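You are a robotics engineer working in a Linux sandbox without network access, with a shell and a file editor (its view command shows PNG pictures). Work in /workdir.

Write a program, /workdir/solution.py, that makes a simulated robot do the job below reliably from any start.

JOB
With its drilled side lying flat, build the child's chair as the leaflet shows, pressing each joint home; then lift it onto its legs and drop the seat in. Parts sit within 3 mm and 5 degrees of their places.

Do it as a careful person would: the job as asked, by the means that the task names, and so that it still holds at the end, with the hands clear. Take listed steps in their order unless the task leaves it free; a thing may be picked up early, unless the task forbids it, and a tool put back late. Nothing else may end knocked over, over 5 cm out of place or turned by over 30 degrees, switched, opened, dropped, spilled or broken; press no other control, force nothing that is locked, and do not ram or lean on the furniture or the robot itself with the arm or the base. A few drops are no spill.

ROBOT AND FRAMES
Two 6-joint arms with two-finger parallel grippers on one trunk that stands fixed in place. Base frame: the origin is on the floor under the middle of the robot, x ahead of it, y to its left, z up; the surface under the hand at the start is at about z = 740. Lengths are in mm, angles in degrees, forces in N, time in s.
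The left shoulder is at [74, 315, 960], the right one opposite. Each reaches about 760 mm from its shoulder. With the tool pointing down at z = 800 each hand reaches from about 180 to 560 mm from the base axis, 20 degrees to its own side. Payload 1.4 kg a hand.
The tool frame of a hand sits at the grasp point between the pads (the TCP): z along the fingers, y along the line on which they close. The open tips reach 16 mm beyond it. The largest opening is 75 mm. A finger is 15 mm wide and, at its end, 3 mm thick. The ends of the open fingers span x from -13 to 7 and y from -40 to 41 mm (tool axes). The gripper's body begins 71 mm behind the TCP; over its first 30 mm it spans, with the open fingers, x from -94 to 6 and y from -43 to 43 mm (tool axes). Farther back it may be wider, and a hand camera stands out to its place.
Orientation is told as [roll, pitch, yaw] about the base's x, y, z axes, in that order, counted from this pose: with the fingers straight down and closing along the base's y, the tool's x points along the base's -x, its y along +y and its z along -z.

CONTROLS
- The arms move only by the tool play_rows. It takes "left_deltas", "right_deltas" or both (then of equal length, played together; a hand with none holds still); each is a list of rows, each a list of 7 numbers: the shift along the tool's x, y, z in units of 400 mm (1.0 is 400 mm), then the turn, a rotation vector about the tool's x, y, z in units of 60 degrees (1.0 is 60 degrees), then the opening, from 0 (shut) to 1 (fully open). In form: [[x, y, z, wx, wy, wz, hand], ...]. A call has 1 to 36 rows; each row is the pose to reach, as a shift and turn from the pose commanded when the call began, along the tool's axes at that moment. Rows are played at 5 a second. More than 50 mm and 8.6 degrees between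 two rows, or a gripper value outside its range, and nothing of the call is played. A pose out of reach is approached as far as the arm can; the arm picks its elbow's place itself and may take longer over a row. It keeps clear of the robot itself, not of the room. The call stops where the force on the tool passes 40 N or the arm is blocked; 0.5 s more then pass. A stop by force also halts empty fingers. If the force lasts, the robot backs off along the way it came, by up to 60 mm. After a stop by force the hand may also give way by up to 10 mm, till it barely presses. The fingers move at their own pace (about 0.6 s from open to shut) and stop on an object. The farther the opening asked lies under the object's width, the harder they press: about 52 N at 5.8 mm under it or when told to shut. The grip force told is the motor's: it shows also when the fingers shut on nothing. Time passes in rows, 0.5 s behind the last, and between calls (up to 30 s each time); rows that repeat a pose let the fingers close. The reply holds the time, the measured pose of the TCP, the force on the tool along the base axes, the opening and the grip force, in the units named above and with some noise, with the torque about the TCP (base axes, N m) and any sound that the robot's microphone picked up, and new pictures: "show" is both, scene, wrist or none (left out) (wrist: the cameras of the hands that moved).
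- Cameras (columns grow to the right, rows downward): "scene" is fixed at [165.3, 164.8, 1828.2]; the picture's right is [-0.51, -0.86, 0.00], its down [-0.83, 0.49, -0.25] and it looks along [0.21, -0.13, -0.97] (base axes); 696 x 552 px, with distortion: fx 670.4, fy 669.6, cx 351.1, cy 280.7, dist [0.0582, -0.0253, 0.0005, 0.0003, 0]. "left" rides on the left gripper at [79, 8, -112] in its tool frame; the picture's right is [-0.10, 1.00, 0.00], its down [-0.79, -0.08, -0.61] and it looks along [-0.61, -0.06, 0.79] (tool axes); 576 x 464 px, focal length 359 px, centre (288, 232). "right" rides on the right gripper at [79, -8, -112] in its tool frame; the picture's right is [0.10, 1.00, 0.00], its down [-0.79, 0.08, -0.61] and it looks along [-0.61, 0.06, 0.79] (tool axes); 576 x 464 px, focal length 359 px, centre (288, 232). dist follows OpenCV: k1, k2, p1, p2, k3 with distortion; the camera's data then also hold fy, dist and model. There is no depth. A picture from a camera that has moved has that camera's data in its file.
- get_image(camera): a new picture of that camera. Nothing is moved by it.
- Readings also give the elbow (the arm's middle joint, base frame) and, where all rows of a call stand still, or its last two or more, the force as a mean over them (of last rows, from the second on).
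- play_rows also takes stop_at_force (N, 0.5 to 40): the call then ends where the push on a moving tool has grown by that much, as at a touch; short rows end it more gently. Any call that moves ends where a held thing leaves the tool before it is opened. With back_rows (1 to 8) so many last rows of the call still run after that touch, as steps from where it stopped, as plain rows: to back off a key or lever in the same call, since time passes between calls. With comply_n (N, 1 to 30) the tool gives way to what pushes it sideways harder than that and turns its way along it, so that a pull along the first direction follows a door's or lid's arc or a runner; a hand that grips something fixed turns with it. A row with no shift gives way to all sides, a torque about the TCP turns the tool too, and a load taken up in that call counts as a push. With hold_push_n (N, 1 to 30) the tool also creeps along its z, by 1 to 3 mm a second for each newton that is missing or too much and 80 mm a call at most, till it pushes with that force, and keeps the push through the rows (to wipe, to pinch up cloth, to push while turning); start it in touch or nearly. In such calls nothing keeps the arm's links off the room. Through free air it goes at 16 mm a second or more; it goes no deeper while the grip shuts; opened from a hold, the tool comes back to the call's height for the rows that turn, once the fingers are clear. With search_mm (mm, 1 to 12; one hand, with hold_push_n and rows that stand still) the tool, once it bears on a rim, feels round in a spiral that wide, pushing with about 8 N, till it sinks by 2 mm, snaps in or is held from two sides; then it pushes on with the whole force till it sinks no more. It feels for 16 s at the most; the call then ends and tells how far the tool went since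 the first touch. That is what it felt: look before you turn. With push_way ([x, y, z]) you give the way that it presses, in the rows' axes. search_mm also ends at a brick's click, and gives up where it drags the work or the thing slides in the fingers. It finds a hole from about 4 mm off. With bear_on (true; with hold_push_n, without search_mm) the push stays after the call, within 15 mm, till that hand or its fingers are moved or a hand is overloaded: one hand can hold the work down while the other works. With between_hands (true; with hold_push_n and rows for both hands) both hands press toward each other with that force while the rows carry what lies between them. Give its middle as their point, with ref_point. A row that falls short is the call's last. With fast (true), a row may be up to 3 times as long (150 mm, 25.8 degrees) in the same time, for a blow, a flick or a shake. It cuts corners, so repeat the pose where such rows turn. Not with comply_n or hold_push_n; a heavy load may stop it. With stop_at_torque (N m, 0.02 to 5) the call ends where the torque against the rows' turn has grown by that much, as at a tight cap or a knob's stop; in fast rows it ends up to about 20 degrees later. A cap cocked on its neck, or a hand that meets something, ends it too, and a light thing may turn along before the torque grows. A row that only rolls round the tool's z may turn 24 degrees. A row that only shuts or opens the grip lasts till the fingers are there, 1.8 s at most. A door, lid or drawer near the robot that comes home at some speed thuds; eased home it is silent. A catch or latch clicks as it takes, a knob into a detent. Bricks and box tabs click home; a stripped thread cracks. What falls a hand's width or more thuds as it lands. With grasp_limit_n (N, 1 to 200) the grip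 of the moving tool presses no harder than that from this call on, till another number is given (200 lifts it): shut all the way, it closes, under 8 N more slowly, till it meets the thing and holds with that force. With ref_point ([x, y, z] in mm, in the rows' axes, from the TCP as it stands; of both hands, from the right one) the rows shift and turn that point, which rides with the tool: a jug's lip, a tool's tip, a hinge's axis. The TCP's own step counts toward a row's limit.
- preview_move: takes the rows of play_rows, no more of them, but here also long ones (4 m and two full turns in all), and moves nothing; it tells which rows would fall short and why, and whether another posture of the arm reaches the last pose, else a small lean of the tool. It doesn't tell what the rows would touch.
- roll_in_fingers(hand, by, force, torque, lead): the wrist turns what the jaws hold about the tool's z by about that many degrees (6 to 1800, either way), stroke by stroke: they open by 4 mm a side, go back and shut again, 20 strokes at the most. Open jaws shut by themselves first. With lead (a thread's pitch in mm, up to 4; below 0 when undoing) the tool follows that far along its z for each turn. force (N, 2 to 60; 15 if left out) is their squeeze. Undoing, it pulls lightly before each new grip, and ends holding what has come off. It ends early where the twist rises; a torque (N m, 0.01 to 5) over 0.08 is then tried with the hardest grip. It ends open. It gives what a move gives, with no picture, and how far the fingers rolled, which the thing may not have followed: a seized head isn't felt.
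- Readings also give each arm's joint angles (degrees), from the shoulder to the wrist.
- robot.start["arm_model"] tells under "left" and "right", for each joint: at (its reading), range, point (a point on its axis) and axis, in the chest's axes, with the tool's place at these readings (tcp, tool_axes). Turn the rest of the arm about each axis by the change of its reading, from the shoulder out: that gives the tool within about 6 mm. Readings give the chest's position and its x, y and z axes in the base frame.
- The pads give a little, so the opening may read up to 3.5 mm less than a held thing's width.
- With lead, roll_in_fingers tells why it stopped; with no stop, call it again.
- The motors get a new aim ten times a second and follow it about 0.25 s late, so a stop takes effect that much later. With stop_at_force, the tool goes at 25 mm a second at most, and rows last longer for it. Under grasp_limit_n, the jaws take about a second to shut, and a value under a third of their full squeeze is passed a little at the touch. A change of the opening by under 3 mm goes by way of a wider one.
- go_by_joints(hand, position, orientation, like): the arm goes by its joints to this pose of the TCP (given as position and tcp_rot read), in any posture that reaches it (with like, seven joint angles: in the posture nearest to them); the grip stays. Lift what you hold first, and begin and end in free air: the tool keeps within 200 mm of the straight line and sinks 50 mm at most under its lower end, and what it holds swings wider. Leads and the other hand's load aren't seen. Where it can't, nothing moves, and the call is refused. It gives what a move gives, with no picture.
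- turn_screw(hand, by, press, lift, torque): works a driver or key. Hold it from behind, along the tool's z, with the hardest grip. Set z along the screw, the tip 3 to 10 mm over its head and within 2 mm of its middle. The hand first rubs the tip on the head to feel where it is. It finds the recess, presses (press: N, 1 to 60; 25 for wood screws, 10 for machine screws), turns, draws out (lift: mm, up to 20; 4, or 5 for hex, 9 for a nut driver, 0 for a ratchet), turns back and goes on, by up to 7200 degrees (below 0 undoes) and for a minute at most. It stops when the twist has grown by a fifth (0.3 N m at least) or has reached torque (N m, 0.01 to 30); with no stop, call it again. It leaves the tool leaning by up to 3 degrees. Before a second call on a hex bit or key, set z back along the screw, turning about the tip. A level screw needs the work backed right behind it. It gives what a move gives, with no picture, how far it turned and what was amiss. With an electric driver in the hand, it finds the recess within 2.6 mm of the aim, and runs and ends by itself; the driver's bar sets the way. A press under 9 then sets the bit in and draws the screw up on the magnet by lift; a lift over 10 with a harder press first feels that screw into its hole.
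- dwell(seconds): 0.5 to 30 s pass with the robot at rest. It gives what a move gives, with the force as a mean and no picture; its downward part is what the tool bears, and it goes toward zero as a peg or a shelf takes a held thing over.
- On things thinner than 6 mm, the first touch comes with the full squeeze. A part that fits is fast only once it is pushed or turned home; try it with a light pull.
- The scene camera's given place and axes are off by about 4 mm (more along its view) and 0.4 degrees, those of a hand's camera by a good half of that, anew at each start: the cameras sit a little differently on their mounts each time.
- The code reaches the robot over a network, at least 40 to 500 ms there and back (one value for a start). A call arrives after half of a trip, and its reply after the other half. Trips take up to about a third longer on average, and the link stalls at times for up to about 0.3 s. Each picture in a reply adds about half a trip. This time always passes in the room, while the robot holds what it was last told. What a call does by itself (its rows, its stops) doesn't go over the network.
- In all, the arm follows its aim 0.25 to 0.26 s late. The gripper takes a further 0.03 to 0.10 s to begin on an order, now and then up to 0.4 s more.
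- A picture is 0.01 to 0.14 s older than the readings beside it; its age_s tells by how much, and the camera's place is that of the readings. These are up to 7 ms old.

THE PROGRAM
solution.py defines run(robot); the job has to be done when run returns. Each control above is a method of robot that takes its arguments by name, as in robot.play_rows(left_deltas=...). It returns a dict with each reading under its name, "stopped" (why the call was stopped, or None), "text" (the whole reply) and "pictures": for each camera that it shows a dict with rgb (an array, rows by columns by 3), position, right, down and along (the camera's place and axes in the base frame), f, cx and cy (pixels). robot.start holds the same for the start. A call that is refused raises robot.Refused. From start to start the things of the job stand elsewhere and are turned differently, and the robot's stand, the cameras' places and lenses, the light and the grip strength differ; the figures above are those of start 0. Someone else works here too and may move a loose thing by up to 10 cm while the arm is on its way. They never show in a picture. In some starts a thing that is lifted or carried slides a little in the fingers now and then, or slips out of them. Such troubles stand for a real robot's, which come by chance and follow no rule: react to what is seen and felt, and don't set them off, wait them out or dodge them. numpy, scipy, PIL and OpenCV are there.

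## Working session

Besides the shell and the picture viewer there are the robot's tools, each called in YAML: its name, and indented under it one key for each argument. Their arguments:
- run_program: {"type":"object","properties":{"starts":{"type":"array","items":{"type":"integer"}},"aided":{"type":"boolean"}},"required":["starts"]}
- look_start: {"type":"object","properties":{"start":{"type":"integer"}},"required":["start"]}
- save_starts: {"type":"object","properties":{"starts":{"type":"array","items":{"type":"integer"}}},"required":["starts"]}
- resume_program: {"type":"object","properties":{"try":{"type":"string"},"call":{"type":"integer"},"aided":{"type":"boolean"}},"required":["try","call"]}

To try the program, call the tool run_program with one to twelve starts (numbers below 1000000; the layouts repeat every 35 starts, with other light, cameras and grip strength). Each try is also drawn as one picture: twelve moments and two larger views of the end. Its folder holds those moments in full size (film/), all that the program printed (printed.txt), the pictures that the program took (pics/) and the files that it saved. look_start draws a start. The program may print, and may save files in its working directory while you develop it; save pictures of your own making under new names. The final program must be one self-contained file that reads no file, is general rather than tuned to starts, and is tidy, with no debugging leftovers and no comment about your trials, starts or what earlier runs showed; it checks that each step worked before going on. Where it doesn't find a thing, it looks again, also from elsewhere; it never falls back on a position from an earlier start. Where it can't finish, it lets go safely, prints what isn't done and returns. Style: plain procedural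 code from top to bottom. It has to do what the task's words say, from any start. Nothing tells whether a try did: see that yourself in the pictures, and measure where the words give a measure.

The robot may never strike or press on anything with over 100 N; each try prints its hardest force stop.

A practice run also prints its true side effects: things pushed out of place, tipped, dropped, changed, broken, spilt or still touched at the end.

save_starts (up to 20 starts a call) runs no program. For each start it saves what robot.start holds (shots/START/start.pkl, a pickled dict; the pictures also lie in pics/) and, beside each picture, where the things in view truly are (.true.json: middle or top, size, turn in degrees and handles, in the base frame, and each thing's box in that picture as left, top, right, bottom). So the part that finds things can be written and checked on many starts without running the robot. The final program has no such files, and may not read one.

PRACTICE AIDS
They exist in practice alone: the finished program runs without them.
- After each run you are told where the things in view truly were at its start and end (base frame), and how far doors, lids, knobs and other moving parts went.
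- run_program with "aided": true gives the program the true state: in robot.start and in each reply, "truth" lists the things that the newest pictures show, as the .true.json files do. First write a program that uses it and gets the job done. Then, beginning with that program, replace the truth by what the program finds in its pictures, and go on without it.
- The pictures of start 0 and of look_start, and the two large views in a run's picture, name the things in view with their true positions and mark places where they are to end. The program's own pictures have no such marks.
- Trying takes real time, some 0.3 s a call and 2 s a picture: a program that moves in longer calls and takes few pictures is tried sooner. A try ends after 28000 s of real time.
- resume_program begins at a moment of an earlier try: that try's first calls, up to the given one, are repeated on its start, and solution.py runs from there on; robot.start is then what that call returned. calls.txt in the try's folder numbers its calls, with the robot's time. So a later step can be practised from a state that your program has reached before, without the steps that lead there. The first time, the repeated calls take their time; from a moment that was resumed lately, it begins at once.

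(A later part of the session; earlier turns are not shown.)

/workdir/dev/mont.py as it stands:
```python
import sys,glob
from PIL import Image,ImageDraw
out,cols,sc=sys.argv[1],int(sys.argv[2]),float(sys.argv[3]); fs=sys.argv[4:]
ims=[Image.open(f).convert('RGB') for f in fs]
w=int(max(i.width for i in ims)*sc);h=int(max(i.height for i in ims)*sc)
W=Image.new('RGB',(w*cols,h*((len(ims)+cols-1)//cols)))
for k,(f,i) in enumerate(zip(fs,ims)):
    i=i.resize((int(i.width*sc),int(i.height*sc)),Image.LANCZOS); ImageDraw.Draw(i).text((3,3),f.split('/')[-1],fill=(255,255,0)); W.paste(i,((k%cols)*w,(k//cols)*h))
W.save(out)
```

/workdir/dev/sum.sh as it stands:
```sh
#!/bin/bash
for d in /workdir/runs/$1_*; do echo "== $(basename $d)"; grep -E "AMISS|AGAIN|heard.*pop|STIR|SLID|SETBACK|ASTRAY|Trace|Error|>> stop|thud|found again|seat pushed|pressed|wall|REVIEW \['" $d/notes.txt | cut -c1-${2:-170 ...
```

run_program:
  starts: [60,61,62,63,64,65,66,67,68,69]
  aided: true

```text
start 60: the program ran to its end; ended at 1784 s after 496 calls; force stops 0; side effects: none; picture: runs/028_start60/film.png
truly, at the start (base frame, mm): left side frame middle [449.0, -52.0, 749.0], turned -94.0 degrees; chair dowel middle [499.0, 328.0, 765.0], turned -90.0 degrees; chair dowel middle [499.0, 296.0, 765.0], turned -90.0 degrees; chair dowel middle [499.0, 264.0, 765.0], turned -90.0 degrees; chair dowel middle [499.0, 232.0, 765.0], turned -90.0 degrees; chair dowel middle [544.0, 328.0, 765.0], turned -90.0 degrees; chair dowel middle [544.0, 296.0, 765.0], turned -90.0 degrees; chair dowel middle [544.0, 264.0, 765.0], turned -90.0 degrees; chair dowel middle [544.0, 232.0, 765.0], turned -90.0 degrees; chair dowel middle [589.0, 328.0, 765.0], turned -90.0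 degrees; chair dowel middle [589.0, 296.0, 765.0], turned -90.0 degrees; chair dowel middle [589.0, 264.0, 765.0], turned -90.0 degrees; chair dowel middle [589.0, 232.0, 765.0], turned -90.0 degrees; drop-in seat middle [625.0, -330.0, 797.0], turned -90.0 degrees; pine seat rail middle [354.0, -201.0, 758.0], turned -90.0 degrees; pine seat rail middle [331.0, -246.0, 758.0], turned -87.0 degrees
truly, at the end (base frame, mm): left side frame middle [573.0, 396.0, 940.0], turned -19.0 degrees; drop-in seat middle [530.0, 285.0, 928.0], turned -109.0 degrees; thin stretcher middle [443.0, 316.0, 825.0], turned 161.0 degrees; wide back rail middle [624.0, 252.0, 1108.0], turned 161.0 degrees; wide back rail middle [624.0, 252.0, 1025.0], turned 161.0 degrees; right side frame middle [494.0, 172.0, 940.0], turned -19.0 degrees
Setback: rail 3 is not where it was.
Setback: too little of rail 5 is in sight.
The chair stands, with its seat in.

start 61: the program ran to its end; ended at 1834 s after 545 calls; force stops 0; side effects: none; picture: runs/028_start61/film.png
truly, at the start (base frame, mm): left side frame middle [483.0, -32.0, 749.0], turned -89.0 degrees; chair dowel middle [499.0, 328.0, 765.0], turned -90.0 degrees; chair dowel middle [499.0, 296.0, 765.0], turned -90.0 degrees; chair dowel middle [499.0, 264.0, 765.0], turned -90.0 degrees; chair dowel middle [499.0, 232.0, 765.0], turned -90.0 degrees; chair dowel middle [544.0, 328.0, 765.0], turned -90.0 degrees; chair dowel middle [544.0, 296.0, 765.0], turned -90.0 degrees; chair dowel middle [544.0, 264.0, 765.0], turned -90.0 degrees; chair dowel middle [544.0, 232.0, 765.0], turned -90.0 degrees; chair dowel middle [589.0, 328.0, 765.0], turned -90.0 degrees; chair dowel middle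 [589.0, 296.0, 765.0], turned -90.0 degrees; chair dowel middle [589.0, 264.0, 765.0], turned -90.0 degrees; chair dowel middle [589.0, 232.0, 765.0], turned -90.0 degrees; drop-in seat middle [625.0, -330.0, 797.0], turned -90.0 degrees; pine seat rail middle [373.0, -179.0, 758.0], turned -87.0 degrees; pine seat rail middle [383.0, -256.0, 758.0], turned -87.0 degrees
truly, at the end (base frame, mm): left side frame middle [564.0, 391.0, 940.0], turned -10.0 degrees; drop-in seat middle [541.0, 274.0, 928.0], turned -100.0 degrees; pine seat rail middle [638.0, 257.0, 912.0], turned 170.0 degrees; thin stretcher middle [449.0, 290.0, 825.0], turned 170.0 degrees; wide back rail middle [638.0, 257.0, 1025.0], turned 170.0 degrees; wide back rail middle [638.0, 257.0, 1108.0], turned 170.0 degrees; right side frame middle [523.0, 156.0, 940.0], turned -10.0 degrees
Setback: rail 0 is not where it was.
Setback: rail 3 is not where it was.
The chair stands, with its seat in.

start 62: the program ran to its end; ended at 1686 s after 520 calls; force stops 0; side effects: none; picture: runs/028_start62/film.png
truly, at the start (base frame, mm): left side frame middle [420.0, -55.0, 749.0], turned -93.0 degrees; chair dowel middle [449.0, 328.0, 765.0], turned -90.0 degrees; chair dowel middle [449.0, 296.0, 765.0], turned -90.0 degrees; chair dowel middle [449.0, 264.0, 765.0], turned -90.0 degrees; chair dowel middle [449.0, 232.0, 765.0], turned -90.0 degrees; chair dowel middle [494.0, 328.0, 765.0], turned -90.0 degrees; chair dowel middle [494.0, 296.0, 765.0], turned -90.0 degrees; chair dowel middle [494.0, 264.0, 765.0], turned -90.0 degrees; chair dowel middle [494.0, 232.0, 765.0], turned -90.0 degrees; chair dowel middle [539.0, 328.0, 765.0], turned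 -90.0 degrees; chair dowel middle [539.0, 296.0, 765.0], turned -90.0 degrees; chair dowel middle [539.0, 264.0, 765.0], turned -90.0 degrees; chair dowel middle [539.0, 232.0, 765.0], turned -90.0 degrees; drop-in seat middle [575.0, -330.0, 797.0], turned -90.0 degrees; pine seat rail middle [319.0, -204.0, 758.0], turned -89.0 degrees; pine seat rail middle [309.0, -252.0, 758.0], turned -87.0 degrees
truly, at the end (base frame, mm): left side frame middle [443.0, 385.0, 940.0], turned 17.0 degrees; drop-in seat middle [474.0, 270.0, 928.0], turned -73.0 degrees; pine seat rail middle [386.0, 243.0, 912.0], turned 17.0 degrees; thin stretcher middle [386.0, 243.0, 825.0], turned -163.0 degrees; wide back rail middle [570.0, 299.0, 1108.0], turned -163.0 degrees; wide back rail middle [570.0, 299.0, 1025.0], turned -163.0 degrees; right side frame middle [513.0, 157.0, 940.0], turned 17.0 degrees
The chair stands, with its seat in.

start 63: the program ran to its end; ended at 1611 s after 510 calls; force stops 0; side effects: none; picture: runs/028_start63/film.png
truly, at the start (base frame, mm): left side frame middle [499.0, 10.0, 749.0], turned -85.0 degrees; chair dowel middle [549.0, 378.0, 765.0], turned -90.0 degrees; chair dowel middle [549.0, 346.0, 765.0], turned -90.0 degrees; chair dowel middle [549.0, 314.0, 765.0], turned -90.0 degrees; chair dowel middle [549.0, 282.0, 765.0], turned -90.0 degrees; chair dowel middle [594.0, 378.0, 765.0], turned -90.0 degrees; chair dowel middle [594.0, 346.0, 765.0], turned -90.0 degrees; chair dowel middle [594.0, 314.0, 765.0], turned -90.0 degrees; chair dowel middle [594.0, 282.0, 765.0], turned -90.0 degrees; chair dowel middle [639.0, 378.0, 765.0], turned -90.0 degrees; chair dowel middle [639.0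, 346.0, 765.0], turned -90.0 degrees; chair dowel middle [639.0, 314.0, 765.0], turned -90.0 degrees; chair dowel middle [639.0, 282.0, 765.0], turned -90.0 degrees; drop-in seat middle [675.0, -280.0, 797.0], turned -90.0 degrees; pine seat rail middle [427.0, -159.0, 758.0], turned -95.0 degrees; pine seat rail middle [414.0, -203.0, 758.0], turned -90.0 degrees
truly, at the end (base frame, mm): left side frame middle [605.0, 454.0, 940.0], turned -11.0 degrees; drop-in seat middle [580.0, 337.0, 928.0], turned -101.0 degrees; thin stretcher middle [488.0, 355.0, 825.0], turned -11.0 degrees; wide back rail middle [676.0, 319.0, 1108.0], turned 169.0 degrees; wide back rail middle [676.0, 319.0, 1025.0], turned -11.0 degrees; right side frame middle [559.0, 220.0, 940.0], turned -11.0 degrees
The chair stands, with its seat in.

start 64: the program ran to its end; ended at 1925 s after 566 calls; force stops 0; side effects: none; picture: runs/028_start64/film.png
truly, at the start (base frame, mm): left side frame middle [419.0, 19.0, 749.0], turned -85.0 degrees; chair dowel middle [449.0, 378.0, 765.0], turned -90.0 degrees; chair dowel middle [449.0, 346.0, 765.0], turned -90.0 degrees; chair dowel middle [449.0, 314.0, 765.0], turned -90.0 degrees; chair dowel middle [449.0, 282.0, 765.0], turned -90.0 degrees; chair dowel middle [494.0, 378.0, 765.0], turned -90.0 degrees; chair dowel middle [494.0, 346.0, 765.0], turned -90.0 degrees; chair dowel middle [494.0, 314.0, 765.0], turned -90.0 degrees; chair dowel middle [494.0, 282.0, 765.0], turned -90.0 degrees; chair dowel middle [539.0, 378.0, 765.0], turned -90.0 degrees; chair dowel middle [539.0, 346.0, 765.0], turned -90.0 degrees; chair dowel middle [539.0, 314.0, 765.0], turned -90.0 degrees; chair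 dowel middle [539.0, 282.0, 765.0], turned -90.0 degrees; drop-in seat middle [575.0, -280.0, 797.0], turned -90.0 degrees; pine seat rail middle [315.0, -158.0, 758.0], turned -91.0 degrees; pine seat rail middle [298.0, -210.0, 758.0], turned -87.0 degrees
truly, at the end (base frame, mm): left side frame middle [526.0, 454.0, 940.0], turned -12.0 degrees; drop-in seat middle [568.0, -199.0, 790.0], turned -55.0 degrees; pine seat rail middle [594.0, 317.0, 912.0], turned 168.0 degrees; pine seat rail middle [406.0, 358.0, 912.0], turned 168.0 degrees; thin stretcher middle [594.0, 317.0, 825.0], turned -12.0 degrees; thin stretcher middle [406.0, 358.0, 825.0], turned 168.0 degrees; wide back rail middle [594.0, 317.0, 1025.0], turned 168.0 degrees; wide back rail middle [594.0, 317.0, 1108.0], turned 168.0 degrees; right side frame middle [475.0, 221.0, 940.0], turned -12.0 degrees
Setback: the seat does not go in.
Setback: seat is not where it was.
 2141, in plan_seat
    return choose(SIDE, "seat", seat_grasps(), [seat_tilts()] + [[(0, where("lower") @ seat_at(24, out))] for out in (0, 30)], 20)
  File "solution.py", line 1451, in choose
    options, load, (centre, weight) = [], placed(cargo(name)), heft(name)
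                                                               ~~~~^^^^^^
  File "solution.py", line 1513, in heft
    centres, weights = zip(*pieces)
    ^^^^^^^^^^^^^^^^
ValueError: not enough values to unpack (expected 2, got 0)

start 65: the program ran to its end; ended at 1248 s after 332 calls; force stops 0; side effects: none; picture: runs/028_start65/film.png
truly, at the start (base frame, mm): left side frame middle [370.0, -132.0, 749.0], turned -90.0 degrees; chair dowel middle [449.0, 228.0, 765.0], turned -90.0 degrees; chair dowel middle [449.0, 196.0, 765.0], turned -90.0 degrees; chair dowel middle [449.0, 164.0, 765.0], turned -90.0 degrees; chair dowel middle [449.0, 132.0, 765.0], turned -90.0 degrees; chair dowel middle [494.0, 228.0, 765.0], turned -90.0 degrees; chair dowel middle [494.0, 196.0, 765.0], turned -90.0 degrees; chair dowel middle [494.0, 164.0, 765.0], turned -90.0 degrees; chair dowel middle [494.0, 132.0, 765.0], turned -90.0 degrees; chair dowel middle [539.0, 228.0, 765.0], turned -90.0 degrees; chair dowel middle [539.0, 196.0, 765.0], turned -90.0 degrees; chair dowel middle [539.0, 164.0, 765.0], turned -90.0 degrees; chair dowel middle [539.0, 132.0, 765.0], turned -90.0 degrees; drop-in seat middle [575.0, -430.0, 797.0], turned -90.0 degrees; pine seat rail middle [305.0, -288.0, 758.0], turned -86.0 degrees; pine seat rail middle [333.0, -342.0, 758.0], turned -86.0 degrees
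truly, at the end (base frame, mm): left side frame middle [371.0, -119.0, 749.0], turned -89.0 degrees; chair dowel middle [457.0, -214.0, 764.0], turned -133.0 degrees; chair dowel middle [494.0, 228.0, 765.0], turned -90.0 degrees; chair dowel middle [494.0, 196.0, 765.0], turned -90.0 degrees; chair dowel middle [539.0, 228.0, 765.0], turned -90.0 degrees; chair dowel middle [539.0, 196.0, 765.0], turned -90.0 degrees; chair dowel middle [539.0, 164.0, 765.0], turned -90.0 degrees; chair dowel middle [539.0, 132.0, 765.0], turned -90.0 degrees; drop-in seat middle [575.0, -430.0, 797.0], turned -90.0 degrees; pine seat rail middle [344.0, -215.0, 868.0], turned 92.0 degrees; pine seat rail middle [341.0, -24.0, 868.0], turned -89.0 degrees; thin stretcher middle [254.0, -25.0, 868.0], turned 91.0 degrees; thin stretcher middle [257.0, -217.0, 868.0], turned 91.0 degrees; wide back rail middle [500.0, -71.0, 759.0], turned -90.0 degrees; wide back rail middle [540.0, -212.0, 868.0], turned 90.0 degrees; right side frame middle [394.0, 126.0, 749.0], turned -90.0 degrees
Setback: rail 1 has slipped out of the fingers.
Setback: rail 4 is not where it was.
Setback: rail 4 is not where it was.
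Setback: rail 4 is not where it was.
Setback: rail 4 is not where it was.
Setback: rail 4 is not where it was.
Setback: rail 4 is not where it was.
Not done: press on the back rails; put six dowels in the rails; put on the second side; press its joints home; lift the chair onto its legs; drop the seat in.

start 66: the program ran to its end; ended at 1017 s after 306 calls; force stops 0; side effects: none; picture: runs/028_start66/film.png
truly, at the start (base frame, mm): left side frame middle [494.0, -159.0, 749.0], turned -89.0 degrees; chair dowel middle [549.0, 228.0, 765.0], turned -90.0 degrees; chair dowel middle [549.0, 196.0, 765.0], turned -90.0 degrees; chair dowel middle [549.0, 164.0, 765.0], turned -90.0 degrees; chair dowel middle [549.0, 132.0, 765.0], turned -90.0 degrees; chair dowel middle [594.0, 228.0, 765.0], turned -90.0 degrees; chair dowel middle [594.0, 196.0, 765.0], turned -90.0 degrees; chair dowel middle [594.0, 164.0, 765.0], turned -90.0 degrees; chair dowel middle [594.0, 132.0, 765.0], turned -90.0 degrees; chair dowel middle [639.0, 228.0, 765.0], turned -90.0 degrees; chair dowel middle [639.0, 196.0, 765.0], turned -90.0 degrees; chair dowel middle [639.0, 164.0, 765.0], turned -90.0 degrees; chair dowel middle [639.0, 132.0, 765.0], turned -90.0 degrees; drop-in seat middle [675.0, -430.0, 797.0], turned -90.0 degrees; pine seat rail middle [418.0, -310.0, 758.0], turned -85.0 degrees; pine seat rail middle [414.0, -353.0, 758.0], turned -90.0 degrees
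truly, at the end (base frame, mm): left side frame middle [408.0, -153.0, 749.0], turned -91.0 degrees; chair dowel middle [492.0, -251.0, 764.0], turned -167.0 degrees; chair dowel middle [594.0, 228.0, 765.0], turned -90.0 degrees; chair dowel middle [594.0, 196.0, 765.0], turned -90.0 degrees; chair dowel middle [639.0, 228.0, 765.0], turned -90.0 degrees; chair dowel middle [639.0, 196.0, 765.0], turned -90.0 degrees; chair dowel middle [639.0, 164.0, 765.0], turned -90.0 degrees; chair dowel middle [639.0, 132.0, 765.0], turned -90.0 degrees; drop-in seat middle [675.0, -430.0, 797.0], turned -90.0 degrees; pine seat rail middle [378.0, -249.0, 868.0], turned 89.0 degrees; pine seat rail middle [382.0, -57.0, 868.0], turned 88.0 degrees; thin stretcher middle [295.0, -55.0, 868.0], turned 88.0 degrees; thin stretcher middle [291.0, -247.0, 868.0], turned 89.0 degrees; wide back rail middle [491.0, -251.0, 869.0], turned 167.0 degrees; wide back rail middle [574.0, -253.0, 868.0], turned 88.0 degrees; right side frame middle [471.0, 93.0, 749.0], turned -92.0 degrees
Setback: rail 4 is not where it was.
Setback: no arm gets at the part.
Setback: no arm gets at the part.
Setback: no arm gets at the part.
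Setback: no arm gets at the part.
Setback: no arm gets at the part.
Not done: press on the back rails; put six dowels in the rails; put on the second side; press its joints home; lift the chair onto its legs; drop the seat in.

start 67: the program ran to its end; ended at 1599 s after 481 calls; force stops 0; side effects: none; picture: runs/028_start67/film.png
truly, at the start (base frame, mm): left side frame middle [456.0, 8.0, 749.0], turned -96.0 degrees; chair dowel middle [499.0, 346.0, 765.0], turned -90.0 degrees; chair dowel middle [499.0, 314.0, 765.0], turned -90.0 degrees; chair dowel middle [499.0, 282.0, 765.0], turned -90.0 degrees; chair dowel middle [544.0, 378.0, 765.0], turned -90.0 degrees; chair dowel middle [544.0, 346.0, 765.0], turned -90.0 degrees; chair dowel middle [544.0, 314.0, 765.0], turned -90.0 degrees; chair dowel middle [544.0, 282.0, 765.0], turned -90.0 degrees; chair dowel middle [589.0, 378.0, 765.0], turned -90.0 degrees; chair dowel middle [589.0, 346.0, 765.0], turned -90.0 degrees; chair dowel middle [589.0, 314.0, 765.0], turned -90.0 degrees; chair dowel middle [589.0, 282.0, 765.0], turned -90.0 degrees; drop-in seat middle [625.0, -280.0, 797.0], turned -90.0 degrees; pine seat rail middle [383.0, -155.0, 758.0], turned -90.0 degrees; pine seat rail middle [333.0, -193.0, 758.0], turned -90.0 degrees; thin stretcher middle [345.0, -241.0, 749.0], turned -94.0 degrees
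truly, at the end (base frame, mm): left side frame middle [575.0, 444.0, 940.0], turned -10.0 degrees; drop-in seat middle [552.0, 327.0, 928.0], turned -100.0 degrees; pine seat rail middle [460.0, 343.0, 912.0], turned -10.0 degrees; thin stretcher middle [460.0, 343.0, 825.0], turned 170.0 degrees; thin stretcher middle [649.0, 310.0, 825.0], turned -10.0 degrees; wide back rail middle [649.0, 310.0, 1108.0], turned 170.0 degrees; wide back rail middle [649.0, 310.0, 1025.0], turned -10.0 degrees; right side frame middle [533.0, 209.0, 940.0], turned -10.0 degrees
The chair stands, with its seat in.

start 68: the program ran to its end; ended at 1753 s after 483 calls; force stops 0; side effects: none; picture: runs/028_start68/film.png
truly, at the start (base frame, mm): left side frame middle [378.0, 25.0, 749.0], turned -92.0 degrees; chair dowel middle [449.0, 378.0, 765.0], turned -90.0 degrees; chair dowel middle [449.0, 346.0, 765.0], turned -90.0 degrees; chair dowel middle [449.0, 314.0, 765.0], turned -90.0 degrees; chair dowel middle [449.0, 282.0, 765.0], turned -90.0 degrees; chair dowel middle [494.0, 378.0, 765.0], turned -90.0 degrees; chair dowel middle [494.0, 346.0, 765.0], turned -90.0 degrees; chair dowel middle [494.0, 314.0, 765.0], turned -90.0 degrees; chair dowel middle [494.0, 282.0, 765.0], turned -90.0 degrees; chair dowel middle [539.0, 378.0, 765.0], turned -90.0 degrees; chair dowel middle [539.0, 346.0, 765.0], turned -90.0 degrees; chair dowel middle [539.0, 314.0, 765.0], turned -90.0 degrees; chair dowel middle [539.0, 282.0, 765.0], turned -90.0 degrees; drop-in seat middle [575.0, -280.0, 797.0], turned -90.0 degrees; pine seat rail middle [304.0, -140.0, 758.0], turned -102.0 degrees; pine seat rail middle [332.0, -210.0, 758.0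], turned -91.0 degrees
truly, at the end (base frame, mm): left side frame middle [487.0, 466.0, 940.0], turned -7.0 degrees; drop-in seat middle [470.0, 349.0, 928.0], turned -96.0 degrees; thin stretcher middle [378.0, 360.0, 825.0], turned 173.0 degrees; thin stretcher middle [568.0, 337.0, 825.0], turned 173.0 degrees; wide back rail middle [569.0, 336.0, 1108.0], turned 173.0 degrees; wide back rail middle [569.0, 337.0, 1025.0], turned -7.0 degrees; right side frame middle [459.0, 230.0, 940.0], turned -7.0 degrees
Setback: lower is not where it was.
The chair stands, with its seat in.

start 69: the program ran to its end; ended at 1877 s after 545 calls; force stops 0; side effects: none; picture: runs/028_start69/film.png
truly, at the start (base frame, mm): left side frame middle [417.0, -138.0, 749.0], turned -89.0 degrees; chair dowel middle [499.0, 228.0, 765.0], turned -90.0 degrees; chair dowel middle [499.0, 196.0, 765.0], turned -90.0 degrees; chair dowel middle [499.0, 164.0, 765.0], turned -90.0 degrees; chair dowel middle [499.0, 132.0, 765.0], turned -90.0 degrees; chair dowel middle [544.0, 228.0, 765.0], turned -90.0 degrees; chair dowel middle [544.0, 196.0, 765.0], turned -90.0 degrees; chair dowel middle [544.0, 164.0, 765.0], turned -90.0 degrees; chair dowel middle [544.0, 132.0, 765.0], turned -90.0 degrees; chair dowel middle [589.0, 228.0, 765.0], turned -90.0 degrees; chair dowel middle [589.0, 196.0, 765.0], turned -90.0 degrees; chair dowel middle [589.0, 164.0, 765.0], turned -90.0 degrees; chair dowel middle [589.0, 132.0, 765.0], turned -90.0 degrees; drop-in seat middle [625.0, -430.0, 797.0], turned -90.0 degrees; pine seat rail middle [340.0, -298.0, 758.0], turned -79.0 degrees; pine seat rail middle [377.0, -360.0, 758.0], turned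 -93.0 degrees
truly, at the end (base frame, mm): left side frame middle [575.0, 288.0, 940.0], turned -21.0 degrees; drop-in seat middle [529.0, 178.0, 928.0], turned -111.0 degrees; pine seat rail middle [442.0, 212.0, 912.0], turned 159.0 degrees; thin stretcher middle [442.0, 212.0, 825.0], turned 159.0 degrees; wide back rail middle [621.0, 142.0, 1025.0], turned 159.0 degrees; wide back rail middle [621.0, 142.0, 1108.0], turned 159.0 degrees; right side frame middle [489.0, 66.0, 940.0], turned -21.0 degrees
Setback: too little of dowel 8 is in sight.
The chair stands, with its seat in.
```

```bash
cd /workdir; cut -c1-200 /tmp/bg1.txt; dev/sum.sh 028 150 | grep -v "seat pushed\|pressed"
```

```text
36 1 [400. -78.] 150 ok 114s [474. 234.] 86 lR1.1[-28,-34,238,][-0,2,-10,] sR1.0 
37 2 [392.  17.] 150 ok 97s [489.  93.] 92 lL0.4[-28,-34,238,][0,-5,-8,] lR0.4[-28,-34,238,][0,-3,-10,] sR2.1 
41 6 [404. -10.] 250 ok 95s [566. 337.] 78 lL0.8[-28,-34,238,][0,-5,-8,] sR1.4 
43 8 [ 404. -129.] 200 ok 113s [502. 185.] 81 lR0.6[-28,-34,238,][-0,1,-10,] sR1.0 
44 9 [428. -62.] 200 ok 91s [511.  21.] 65 lR1.2[-28,-34,238,][-0,2,-10,] sR1.4 
45 10 [ 416. -132.] 250 ok 52s [493. 192.] 79 lR0.7[-28,-34,238,][-0,2,-10,] sR0.7 
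46 11 [375.  37.] 150 ok 77s [492. 372.] 83 lL1.5[-28,-34,238,][0,-5,-8,] sR1.7 
47 12 [392. -26.] 250 ok 70s [535.  12.] 44 lL0.6[-28,-34,238,][0,-5,-8,] sR1.3 
49 14 [400. -83.] 150 ok 88s [430. 207.] 104 lL0.8[-28,-34,238,][0,-5,-8,] lR0.3[-28,-34,238,][0,-4,-9,] sR1.1 
50 15 [428. -83.] 250 ok 78s [473. 228.] 83 lR0.5[-28,-34,238,][0,6,-8,] lR0.7[-28,-34,238,][-0,2,-10,] sR0.8 
51 16 [392.  40.] 250 ok 54s [540. 390.] 80 lL0.7[-28,-34,238,][0,-5,-8,] sR1.7 
52 17 [428. -63.] 250 ok 94s [546. -35.] 38 lR0.4[-28,-34,238,][0,6,-8,] lL0.5[-28,-34,238,][0,-5,-8,] sR1.4 
53 18 [392.  26.] 250 ok 50s [574. 339.] 79 lL0.7[-28,-34,238,][0,-5,-8,] sR1.3 
54 19 [404.   2.] 250 ok 54s [548. 339.] 80 lL1.0[-28,-34,238,][0,-5,-8,] sR1.0 
55 20 [413. -30.] 150 ok 116s [464. 256.] 102 lL0.4[-28,-34,238,][0,-5,-8,] lL0.5[-26,-26,238,][-8,-6,-0,] sR1.1 
56 21 [380.  70.] 150 ok 221s [471. 110.] 107 lL0.3[-28,-34,238,][0,-4,-9,] lR0.3[-28,-34,238,][0,-5,-8,] sR1.3 
57 22 [422. -29.] 150 ok 117s [423. 268.] 101 lL0.4[-28,-34,238,][0,-5,-8,] lL0.5[-26,-26,238,][-8,-6,-0,] sR1.1 
58 23 [416. -36.] 250 ok 70s [529.  -3.] 43 lL0.8[-28,-34,238,][0,-5,-8,] sR1.3 
59 24 [392.   7.] 150 ok 76s [484.  91.] 99 lL0.3[-28,-34,238,][0,-5,-8,] lR0.3[-28,-34,238,][0,-4,-9,] sR2.1 
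64 29 [392.  19.] 150 ok 86s [462.  87.] 99 lL0.3[-28,-34,238,][0,-5,-8,] lR0.4[-28,-34,238,][0,-5,-8,] sR1.4 
67 32 [404. -16.] 200 ok 69s [526. 331.] 81 lL1.3[-28,-34,238,][0,-5,-8,] sR1.2 
68 33 [378.  25.] 150 ok 67s [486.  94.] 95 lL0.3[-28,-34,238,][0,-5,-8,] lR0.3[-28,-34,238,][0,-4,-9,] sR1.6 
69 34 [ 417. -138.] 200 ok 38s [471. 192.] 80 lR0.7[-28,-34,238,][-0,2,-10,] sR0.8 
40 5 [383. -93.] 150 ok 45s [482. 233.] 80 lR0.7[-28,-34,238,][-0,2,-10,] sR1.0 
42 7 [417. -89.] 150 ok 41s [435. 239.] 92 lR0.9[-28,-34,238,][-0,1,-10,] sR1.2 
48 13 [420. -55.] 150 ok 45s [437. 277.] 94 lR1.9[-28,-34,238,][-0,2,-10,] sR1.4 
62 27 [420. -55.] 150 ok 65s [441. 252.] 103 lL0.7[-28,-34,238,][0,-5,-8,] lL0.5[-26,-26,238,][-8,-6,-0,] sR1.2 
65 30 [ 416. -132.] 150 ok 64s [449. 187.] 82 lR0.5[-28,-34,238,][0,6,-8,] lR0.8[-28,-34,238,][-0,2,-10,] sR0.9 
== 028_start60
[158s c35] REVIEW ['rail 5']
[175s c39] found again rail 5 True [ 359.02 -401.64  764.  ] [ 358.35 -401.85  764.  ] |-
[206s c48] STIR
[253s c62] STIR
[728s c201] SETBACK fit_rail (3,) rail 3 is not where it was
[728s c201] REVIEW ['rail 3']
[746s c205] found again rail 3 True [ 353.87 -306.85  748.98] [ 432.31 -331.31  749.  ] |rail 3 T[430, -330, 749] y-87 t90 d[ 2.3 -1.3  0. ]
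[884s c239] SETBACK fit_rail (5,) too little of rail 5 is in sight
[887s c240] REVIEW ['rail 5']
[903s c244] found again rail 5 True [ 250.12 -594.93  764.  ] [ 250.25 -594.47  764.  ] |rail 5 T[249, -593, 764] y114 t90 d[ 1.3 -1.5 -0. ]
[1127s c309] STIR
[1784s c496] wall 2684.14 cpu 288.54 rss 287
== 028_start61
[273s c76] STIR
[389s c115] SETBACK fit_rail (0,) rail 0 is not where it was
[392s c117] REVIEW ['rail 0']
[412s c121] found again rail 0 True [ 377.36 -178.36  758.04] [ 377.48 -178.31  758.  ] |rail 0 T[373, -179, 758] y-87 t90 d[4.5 0.7 0. ]
[699s c201] SETBACK fit_rail (3,) rail 3 is not where it was
[699s c201] REVIEW ['rail 3']
[715s c205] found again rail 3 True [ 344.99 -295.52  748.94] [ 388.67 -264.11  749.  ] |rail 3 T[384, -265, 749] y-90 t90 d[4.7 0.9 0. ]
[1195s c351] STIR
[1563s c474]    >> stopped in row 13 (right hand): the arm was blocked (hand on something outside); the commanded pose is now the measured one
[1834s c545] wall 2740.78 cpu 281.72 rss 289
== 028_start62
[149s c37] STIR
[1072s c337] STIR
[1686s c520] wall 2611.41 cpu 303.41 rss 288
== 028_start63
[513s c168] REVIEW ['rail 2']
[528s c172] found again rail 2 True [ 427.8  -262.34  748.97] [ 427.61 -262.41  749.  ] |rail 2 T[433, -260, 749] y-86 t90 d[-5.4 -2.4 -0. ]
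[891s c275] SLID rail 4 [np.float64(0.75)]
[1521s c476]    >> stopped in row 8 (right hand): the arm was blocked; the commanded pose is now the measured one
[1529s c480]    >> stopped in row 9 (right hand): the arm was blocked; the commanded pose is now the measured one
[1610s c510] wall 2632.48 cpu 278.84 rss 287
== 028_start64
[174s c44] STIR
[221s c59] STIR
[490s c144] NOT SLID rail 1
[502s c146] SLID rail 1 [np.float64(0.75)]
[1825s c546] SETBACK drop_seat_in () the seat does not go in
[1865s c556] SETBACK drop_seat_in () seat is not where it was
[1868s c557] REVIEW ['seat']
[1885s c561] found again seat False [ 577.27 -283.46  809.03] [ 569.55 -208.44  809.  ] |seat T[568, -199, 790] y-55 t16 d[ 1.5 -9.4 19. ]
[1904s c563] found again seat False [ 577.27 -283.46  809.03] [ 568.44 -198.79  809.  ] |seat T[568, -199, 790] y-55 t16 d[ 0.4  0.2 19. ]
[1919s c565] found again seat False [ 577.27 -283.46  809.03] [ 572.84 -206.94  809.  ] |seat T[568, -199, 790] y-55 t16 d[ 4.8 -7.9 19. ]
[1925s c566] Traceback (most recent call last):
ValueError: not enough values to unpack (expected 2, got 0)
[1925s c566] wall 3020.54 cpu 342.3 rss 289
== 028_start65
[482s c138] SLID rail 1 [np.float64(1.0)]
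[516s c148]    >> stopped in row 9 (right hand): the held thing left the tool; the commanded pose is now the measured one
[516s c148] SETBACK fit_rail (1,) rail 1 has slipped out of the fingers
[534s c153] found again rail 1 True [ 356.07 -267.11  845.4 ] [ 370.34 -273.72  758.  ] |rail 1 T[374, -275, 758] y-77 t90 d[-3.7  1.3  0. ]
[998s c287] SETBACK fit_rail (4,) rail 4 is not where it was
[1000s c288] REVIEW ['rail 4']
[1016s c292] found again rail 4 True [ 330.58 -503.28  763.98] [ 330.1  -503.46  764.  ] |rail 4 T[337, -504, 764] y-91 t90 d[-6.9  0.5  0. ]
[1064s c301] SLID rail 4 [np.float64(0.99)]
[1068s c302] SLID rail 4 [np.float64(1.0)]
[1086s c309] SETBACK fit_rail (4,) rail 4 is not where it was
[1090s c310] REVIEW ['lower']
[1123s c315] found again lower True [ 365.71 -117.49  749.21] [ 365.92 -117.75  748.99] |lower T[371, -119, 749] y-89 t0 d[-5.1  1.2 -0. ]
[1130s c316] SETBACK fit_rail (4,) rail 4 is not where it was
[1130s c316] REVIEW ['lower']
[1162s c320] found again lower True [ 365.83 -117.5   749.  ] [ 365.93 -117.63  749.03] |lower T[371, -119, 749] y-89 t0 d[-5.1  1.4  0. ]
[1171s c321] SETBACK fit_rail (4,) rail 4 is not where it was
[1171s c321] REVIEW ['lower']
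[1201s c325] found again lower True [ 365.8  -117.52  749.02] [ 365.7  -117.93  749.01] |lower T[371, -119, 749] y-89 t0 d[-5.3  1.1  0. ]
[1208s c326] SETBACK fit_rail (4,) rail 4 is not where it was
[1208s c326] REVIEW ['lower']
[1234s c330] found again lower True [ 365.86 -117.49  749.08] [ 365.73 -117.63  749.  ] |lower T[371, -119, 749] y-89 t0 d[-5.3  1.4  0. ]
[1241s c331] SETBACK fit_rail (4,) rail 4 is not where it was
[1248s c332] wall 1752.46 cpu 246.67 rss 287
== 028_start66
[268s c75] STIR
[314s c89] STIR
[359s c103] STIR
[886s c261] SETBACK fit_rail (4,) rail 4 is not where it was
[889s c262] REVIEW ['rail 4']
[903s c266] found again rail 4 True [ 421.31 -501.26  764.02] [ 421.83 -501.13  764.  ] |rail 4 T[417, -501, 764] y-87 t90 d[ 4.8 -0.1  0. ]
[938s c275] SLID rail 4 [np.float64(0.99)]
[954s c282] AGAIN rail 4
[974s c289] AGAIN rail 4
[988s c294] SLID rail 4 [np.float64(0.94)]
[1000s c299] SETBACK fit_rail (4,) no arm gets at the part
[1014s c303] SETBACK fit_rail (4,) no arm gets at the part
[1014s c304] SETBACK fit_rail (4,) no arm gets at the part
[1014s c305] SETBACK fit_rail (4,) no arm gets at the part
[1014s c306] SETBACK fit_rail (4,) no arm gets at the part
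[1014s c306] wall 1553.17 cpu 147.64 rss 288
== 028_start67
[422s c130] REVIEW ['rail 1']
[438s c134] found again rail 1 True [ 383.29 -156.79  757.99] [ 382.46 -156.31  758.  ] |rail 1 T[383, -153, 758] y-90 t90 d[-0.5 -3.3 -0. ]
[884s c262] REVIEW ['seat']
[904s c266] found again seat True [ 624.73 -284.27  809.02] [ 624.08 -285.3   808.99] |seat T[625, -280, 797] y-90 t0 d[-0.9 -5.3 12. ]
[943s c275] NOT SLID rail 4
[946s c277] NOT SLID rail 4
[949s c279] NOT SLID rail 4
[1598s c481] wall 2477.46 cpu 287.01 rss 287
== 028_start68
[107s c18] STIR
[1570s c439] SETBACK stand_up () lower is not where it was
[1570s c439] REVIEW ['lower']
[1596s c443] found again lower True [491.04 465.63 940.02] [490.45 465.16 940.12] |lower T[488, 467, 940] y-7 t90 d[ 2.4 -1.8  0.1]
[1753s c482] wall 2570.86 cpu 330.97 rss 492
== 028_start69
[192s c50] STIR
[245s c65] STIR
[299s c83] STIR
[545s c160] REVIEW ['rail 5']
[560s c164] found again rail 5 True [ 377.72 -585.02  763.94] [ 377.41 -584.83  764.  ] |-
[1242s c367] SETBACK fit_dowel (1, True) too little of dowel 8 is in sight
[1242s c367] REVIEW ['tray']
[1260s c371] found again tray True [538.38 175.96 740.18] [539.04 175.91 739.97] |-
[1377s c407] STIR
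[1877s c545] wall 2755.07 cpu 306.32 rss 289
```

```bash
cd /workdir && grep -v -E " ease |cand" runs/028_start64/notes.txt | sed -n '/STEP drop_seat/,$p' | cut -c1-240 | head -80
```

```text
[1601s c482] STEP drop_seat_in ()
[1601s c482] plan seat right 1.6 17 [ 0.82  0.5  -0.27] [-103.   -35.    -4.5] [-24.  41. 128. -28. -48.  70.] [ 70.  62.  53.   1.  50. 121.] [ 73.  61.  54.   2.  52. 123.]
[1620s c485]   view 232 right 1 
[1623s c486]   view 233 right 1 
[1623s c486] doubt [0.89 0.72 0.26]
[1627s c488] grasped seat 9.0 |seat T[580, -278, 806] y-87 t9 d[-2.7 -5.5  3. ]
[1633s c489]   view 234 right 1 seat:1.00
[1633s c489] lifted |seat T[580, -280, 907] y-88 t12 d[ 4.9 -5.9 12.2] [ 483.95 -321.34  937.  ] [ 0.5  0.7 -4.3] (array([-8.66, -1.47, 84.38]), np.float64(3.1324968))
[1651s c492]   view 235 right 9 seat:1.00
[1657s c493]   view 236 left 7 seat:0.95
[1660s c494]   view 237 right 10 seat:0.96 tray:0.68
[1660s c495]   view 238 left 6 seat:0.98
[1660s c495] look [ 0.8  -1.24  0.32  0.55 -1.35  0.31] [0.7  0.38 0.23] |seat T[451, 340, 954] y-99 t0 d[ 1.5 -2.5 11.8] |lower T[526, 450, 940] y-14 t90 d[ 0.6 -2.5  0. ]
[1660s c495] CHECKPOINT seat lined up
[1670s c499]   view 239 left 6 seat:0.94
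[1670s c499]   view 240 right 10 seat:0.98
[1670s c499] threaded True [22.48 17.89  1.73 22.64 18.63  1.73 22.63 18.26  1.08] |seat T[476, 338, 950] y-104 t0 d[ 2.4 -2.6 11.7] |lower T[526, 449, 940] y-14 t90 d[ 0.9 -1.6  0. ]
[1673s c500]   view 241 right 9 seat:0.95
[1673s c501]   view 242 left 7 seat:0.91
[1673s c501] look [ 2.14  0.15 -0.74  0.86  0.61 -0.75  1.86  0.38 -1.14] [0.63 0.56 0.23] |seat T[491, 338, 950] y-104 t0 d[ 1.4 -3.6 11.8] |lower T[526, 450, 940] y-14 t90 d[ 0.8 -2.6  0. ]
[1676s c502]   view 243 right 9 seat:0.95
[1676s c503]   view 244 left 6 seat:0.88
[1676s c503] look [ 0.96 -0.01 -0.71  0.76 -0.04 -0.71  0.44 -0.03 -0.68] [0.53 0.46 0.2 ] |seat T[491, 337, 949] y-104 t0 d[ 1.7 -3.  11.7] |lower T[526, 450, 940] y-14 t90 d[ 0.9 -2.6  0. ]
[1679s c504]   view 245 right 10 seat:0.98 rail 1:0.62
[1679s c504] seat down 15.5 [15.55  1.2   2.29 11.61  3.12  2.24 13.16  2.15  0.57] |seat T[493, 335, 941] y-104 t1 d[ 1.1 -3.4 11.4]
[1691s c506]   view 246 right 10 seat:1.00 tray:0.56 rail 1:0.69
[1691s c506] seat down 17.11 [17.2   1.64  1.67 11.34  2.93  1.59 13.56  2.28  0.48] |seat T[492, 336, 941] y-104 t1 d[ 2.1 -4.  11.9]
[1702s c508]   view 247 right 10 seat:1.00 lower:0.17 upper:0.17 tray:0.38
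[1702s c508] seat down 15.18 [15.26  1.3  -0.59 11.52  2.14 -0.63 12.79  1.72 -1.36] |seat T[493, 338, 941] y-104 t1 d[ 2.2 -4.2 11.1]
[1714s c511]   view 248 left 6 seat:0.89
[1718s c512]   view 249 right 10 seat:0.95 tray:0.62
[1718s c513]   view 250 left 6 seat:0.76
[1718s c513] look [-0.28  0.79 -0.7  -1.48  0.57 -0.68] [0.45 0.42 0.16] |seat T[452, 355, 953] y-108 t0 d[ 2.3 -3.9 11.3] |lower T[526, 453, 940] y-13 t90 d[ 0.9 -2.8 -0. ]
[1718s c513] CHECKPOINT seat lined up
[1728s c517]   view 251 left 5 seat:0.91
[1728s c517]   view 252 right 10 seat:1.00 tray:0.66
[1728s c517] threaded True [19.5  18.24 -2.6  20.99 17.28 -2.6  20.58 17.76 -1.76] |seat T[480, 343, 948] y-103 t1 d[ 0.6 -1.7 11.6] |lower T[526, 453, 940] y-13 t90 d[ 0.9 -2.6  0. ]
[1731s c518]   view 253 right 9 seat:1.00
[1731s c519]   view 254 left 5 seat:0.99
[1731s c519] look [-3.    0.18 -1.28 -1.38  0.23 -1.29 -2.02  0.21 -1.33] [0.27 0.31 0.26] |seat T[493, 339, 947] y-103 t1 d[ 0.9 -1.6 11. ] |lower T[526, 453, 940] y-13 t90 d[ 1.1 -2.6 -0. ]
[1734s c520]   view 255 right 9 seat:1.00
[1734s c521]   view 256 left 5 seat:0.99
[1734s c521] look [0.1  0.86 0.33 0.6  1.19 0.33 0.12 1.03 0.04] [0.23 0.27 0.22] |seat T[492, 338, 949] y-103 t0 d[ 0.7 -1.9 11.3] |lower T[526, 453, 940] y-13 t90 d[ 1.1 -2.6 -0. ]
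[1737s c522]   view 257 right 10 seat:1.00 rail 1:0.66
[1737s c522] seat down 15.0 [15.08  3.27  1.08 11.01  3.98  1.04 12.47  3.62  0.42] |seat T[493, 337, 941] y-103 t1 d[ 0.9 -1.8 10.8]
[1748s c524]   view 258 right 10 seat:1.00
[1748s c524] seat down 15.69 [15.87  2.79  0.82 11.97  4.35  0.78 12.77  3.56 -0.59] |seat T[494, 338, 941] y-104 t1 d[ 0.2 -2.2 11.3]
[1759s c526]   view 259 right 10 seat:1.00 rail 0:0.64
[1759s c526] seat down 14.08 [14.26  1.74  1.74 11.45  3.93  1.71 11.75  2.82 -0.21] |seat T[494, 338, 940] y-104 t1 d[ 0.8 -2.9 11.2]
[1774s c529]   view 260 left 7 seat:0.94 tray:0.56
[1777s c530]   view 261 right 10 seat:0.82 tray:0.67
[1777s c531]   view 262 left 7 seat:0.87 tray:0.56
[1777s c531] look [1.68 1.55 1.35 0.5  2.05 1.39] [0.22 0.2  0.18] |seat T[449, 341, 954] y-98 t0 d[ 0.7 -1.9 12.3] |lower T[525, 453, 940] y-13 t90 d[ 0.3 -2.7  0. ]
[1780s c532]   view 263 right 10 seat:1.00
[1780s c533]   view 264 left 7 seat:0.97 tray:0.56
[1780s c533] look [-1.94  0.58 -0.41 -0.34  0.14 -0.46] [0.2  0.19 0.16] |seat T[451, 342, 952] y-98 t1 d[ 0.6 -1.9 11.7] |lower T[525, 453, 940] y-13 t90 d[ 0.3 -2.7  0. ]
[1780s c533] CHECKPOINT seat lined up
[1789s c537]   view 265 left 8 seat:0.96
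[1789s c537]   view 266 right 10 seat:1.00 tray:0.64
[1789s c537] threaded True [24.51 17.56  2.68 24.07 17.3   2.68 24.56 17.43  2.92] |seat T[478, 338, 952] y-103 t0 d[ 1.2 -2.3 11.6] |lower T[525, 452, 940] y-13 t90 d[ 0.3 -1.9  0. ]
[1792s c538]   view 267 right 9 seat:1.00 tray:0.64
[1792s c539]   view 268 left 8 seat:0.92
[1792s c539] look [ 0.03 -0.29 -0.35 -0.71  0.04 -0.35  0.04 -0.12 -0.64] [0.34 0.29 0.27] |seat T[493, 339, 949] y-103 t0 d[ 0.2 -3.1 11.1] |lower T[525, 452, 940] y-13 t90 d[ 0.3 -1.9  0.1]
[1796s c540]   view 269 right 10 seat:1.00 rail 1:0.61
[1796s c540] seat down 14.34 [14.35  3.24  0.72 10.5   3.87  0.69 12.24  3.55  0.15] |seat T[493, 338, 940] y-103 t1 d[ 0.4 -3.1 11.5]
[1807s c542]   view 270 right 10 seat:1.00 tray:0.63 rail 0:0.68 rail 1:0.63
[1807s c542] seat down 13.97 [14.07  2.42  1.82 10.8   3.6   1.8  11.76  3.01  0.77] |seat T[494, 337, 940] y-103 t1 d[-0.1 -3.  11.2]
[1818s c544]   view 271 right 10 seat:1.00 lower:0.18 upper:0.38
[1818s c544] seat down 13.32 [13.52  2.5  -0.15 11.13  3.13 -0.16 11.11  2.81 -0.73] |seat T[495, 338, 940] y-103 t0 d[-0.5 -2.4 10.8]
[1825s c546] SETBACK drop_seat_in () the seat does not go in
[1825s c546] CHECKPOINT setback
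[1853s c551]   view 272 right 1 seat:0.88
[1853s c551] hover [-1.71  5.92 40.45  0.02  0.1   0.95] |seat T[568, -271, 838] y-60 t0 d[ 5.2 -7.9 11.5]
[1859s c553] down [-1.42  1.88  3.54  0.06 -0.4   0.12] |seat T[570, -275, 801] y-61 t1 d[ 5.2 -7.4 11.6]
[1865s c556]   view 273 right 1 seat:0.07
[1865s c556] SETBACK drop_seat_in () seat is not where it was
[1865s c556] CHECKPOINT setback
[1868s c557] REVIEW ['seat']
[1872s c559]   view 274 scene 10 seat:0.06
[1878s c560]   view 275 right 0 
```

```bash
cd /workdir && grep -E " ease " runs/028_start64/notes.txt | sed -n '/c494\]/,$p' | cut -c1-200 | head -14; python3 - <<'E'
import pickle,numpy as np
np.set_printoptions(precision=1,suppress=True,linewidth=200)
L=pickle.load(open('/workdir/runs/028_start64/log.pkl','rb'))[1]
for c in (494,499,500,502,504,506,508,522,540):
    r=L[c-1][2]; print(c,r['right_position'],r['right_tcp_rot'],r['right_force'],r['right_ft_torque'],r['right_joint angles'],r['right_elbow'],r['right_finger_gap'])
E
python3 dev/mont.py v/m.png 2 1 runs/028_start64/v244_left.jpg runs/028_start64/v245_right.jpg runs/028_start64/v256_left.jpg runs/028_start64/v268_left.jpg
```

```text
[1660s c494] ease right [ 2.11 -1.8   2.13] [-0.29 -0.34  0.48 -0.25 -0.19 -0.02] bias [ 0.09  0.01 -0.24  0.24  0.16 -0.12] F [ 2.7  6.  -3.5]
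[1664s c496] ease right [-0.91  0.5   1.48] [ 0.06 -0.08  0.   -0.05 -0.06 -0.14] bias [ 0.09  0.01 -0.24  0.24  0.16 -0.12] F [ -3.5 -10.5  -0.6]
[1666s c497] ease right [-1.71  0.84 -1.82] [ 0.25  0.27 -0.12 -0.04  0.26 -0.19] bias [ 0.09  0.01 -0.24  0.24  0.16 -0.12] F [-3.2 -8.8 -1.3]
[1670s c498] ease right [ 0.76  0.29 -0.62] [ 0.06  0.41 -0.44 -0.07  0.18  0.14] bias [ 0.09  0.01 -0.24  0.24  0.16 -0.12] F [ 1.3  2.2 -3.7]
[1673s c500] ease right [-1.36  1.84  1.98] [ 0.19  0.21 -0.74  0.47  0.18  0.23] bias [-0.04 -0.13  0.28 -0.09  0.04 -0.28] F [ 0.   0.1 -2.1]
[1676s c502] ease right [ 1.76 -0.29  1.14] [-0.16  0.21 -0.41 -0.1   0.06 -0.2 ] bias [ 0.07 -0.28  0.57 -0.02 -0.01 -0.14] F [ 2.9  8.5 -5.3]
[1679s c504] ease right [0.21 0.13 9.35] [ 0.05 -0.52 -0.29 -0.14  0.35 -0.03] bias [ 0.07 -0.28  0.57 -0.02 -0.01 -0.14] F [ 0.1  3.5 -3.3]
[1691s c506] ease right [ 1.34 -0.71  9.33] [-0.11 -0.32 -0.18 -1.17  0.27 -0.21] bias [ 0.07 -0.28  0.57 -0.02 -0.01 -0.14] F [-4.2 -8.2 -0.4]
[1702s c508] ease right [ 1.95  1.04 10.47] [-0.14 -0.18 -1.07 -0.11  0.14 -0.16] bias [ 0.07 -0.28  0.57 -0.02 -0.01 -0.14] F [ 2.9 10.8 -4.8]
[1705s c509] ease right [-2.3   1.08 -1.92] [ 0.27  0.15  0.22 -0.29 -0.1   0.04] bias [ 0.07 -0.28  0.57 -0.02 -0.01 -0.14] F [ 1.2  0.7 -4.7]
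[1708s c510] ease right [ 1.45 -0.91 -1.86] [-0.09 -0.01  0.34 -0.05 -0.18  0.06] bias [ 0.07 -0.28  0.57 -0.02 -0.01 -0.14] F [ 1.7  7.4 -4.6]
[1718s c512] ease right [-0.45  0.2   0.19] [ 0.09 -0.    0.36 -0.73 -0.15 -0.06] bias [ 0.   -0.28  0.31  0.49  0.09 -0.1 ] F [ 3.3 13.2 -4.2]
[1722s c514] ease right [ 1.19  0.03 -1.71] [-0.11  0.38 -0.69  0.81  0.1  -0.03] bias [ 0.   -0.28  0.31  0.49  0.09 -0.1 ] F [ -3.4 -13.2  -1.6]
[1724s c515] ease right [ 0.63 -1.01 -1.8 ] [ 0.02  0.09 -0.16  0.77  0.43  0.28] bias [ 0.   -0.28  0.31  0.49  0.09 -0.1 ] F [ 0.8  1.5 -2.8]
494 [353.5, 319.3, 968.8] [89.7, 1.9, -69.8] [2.7, 6.0, -3.5] [-0.1, 0.35, -0.02] [73.7, 60.0, 0.0, 73.1, -42.6, 143.4, 92.3] [129.9, -61.1, 1092.2] 9.0Traceback (most recent call last):
  File "<stdin>", line 5, in <module>
KeyError: 'right_position'
```

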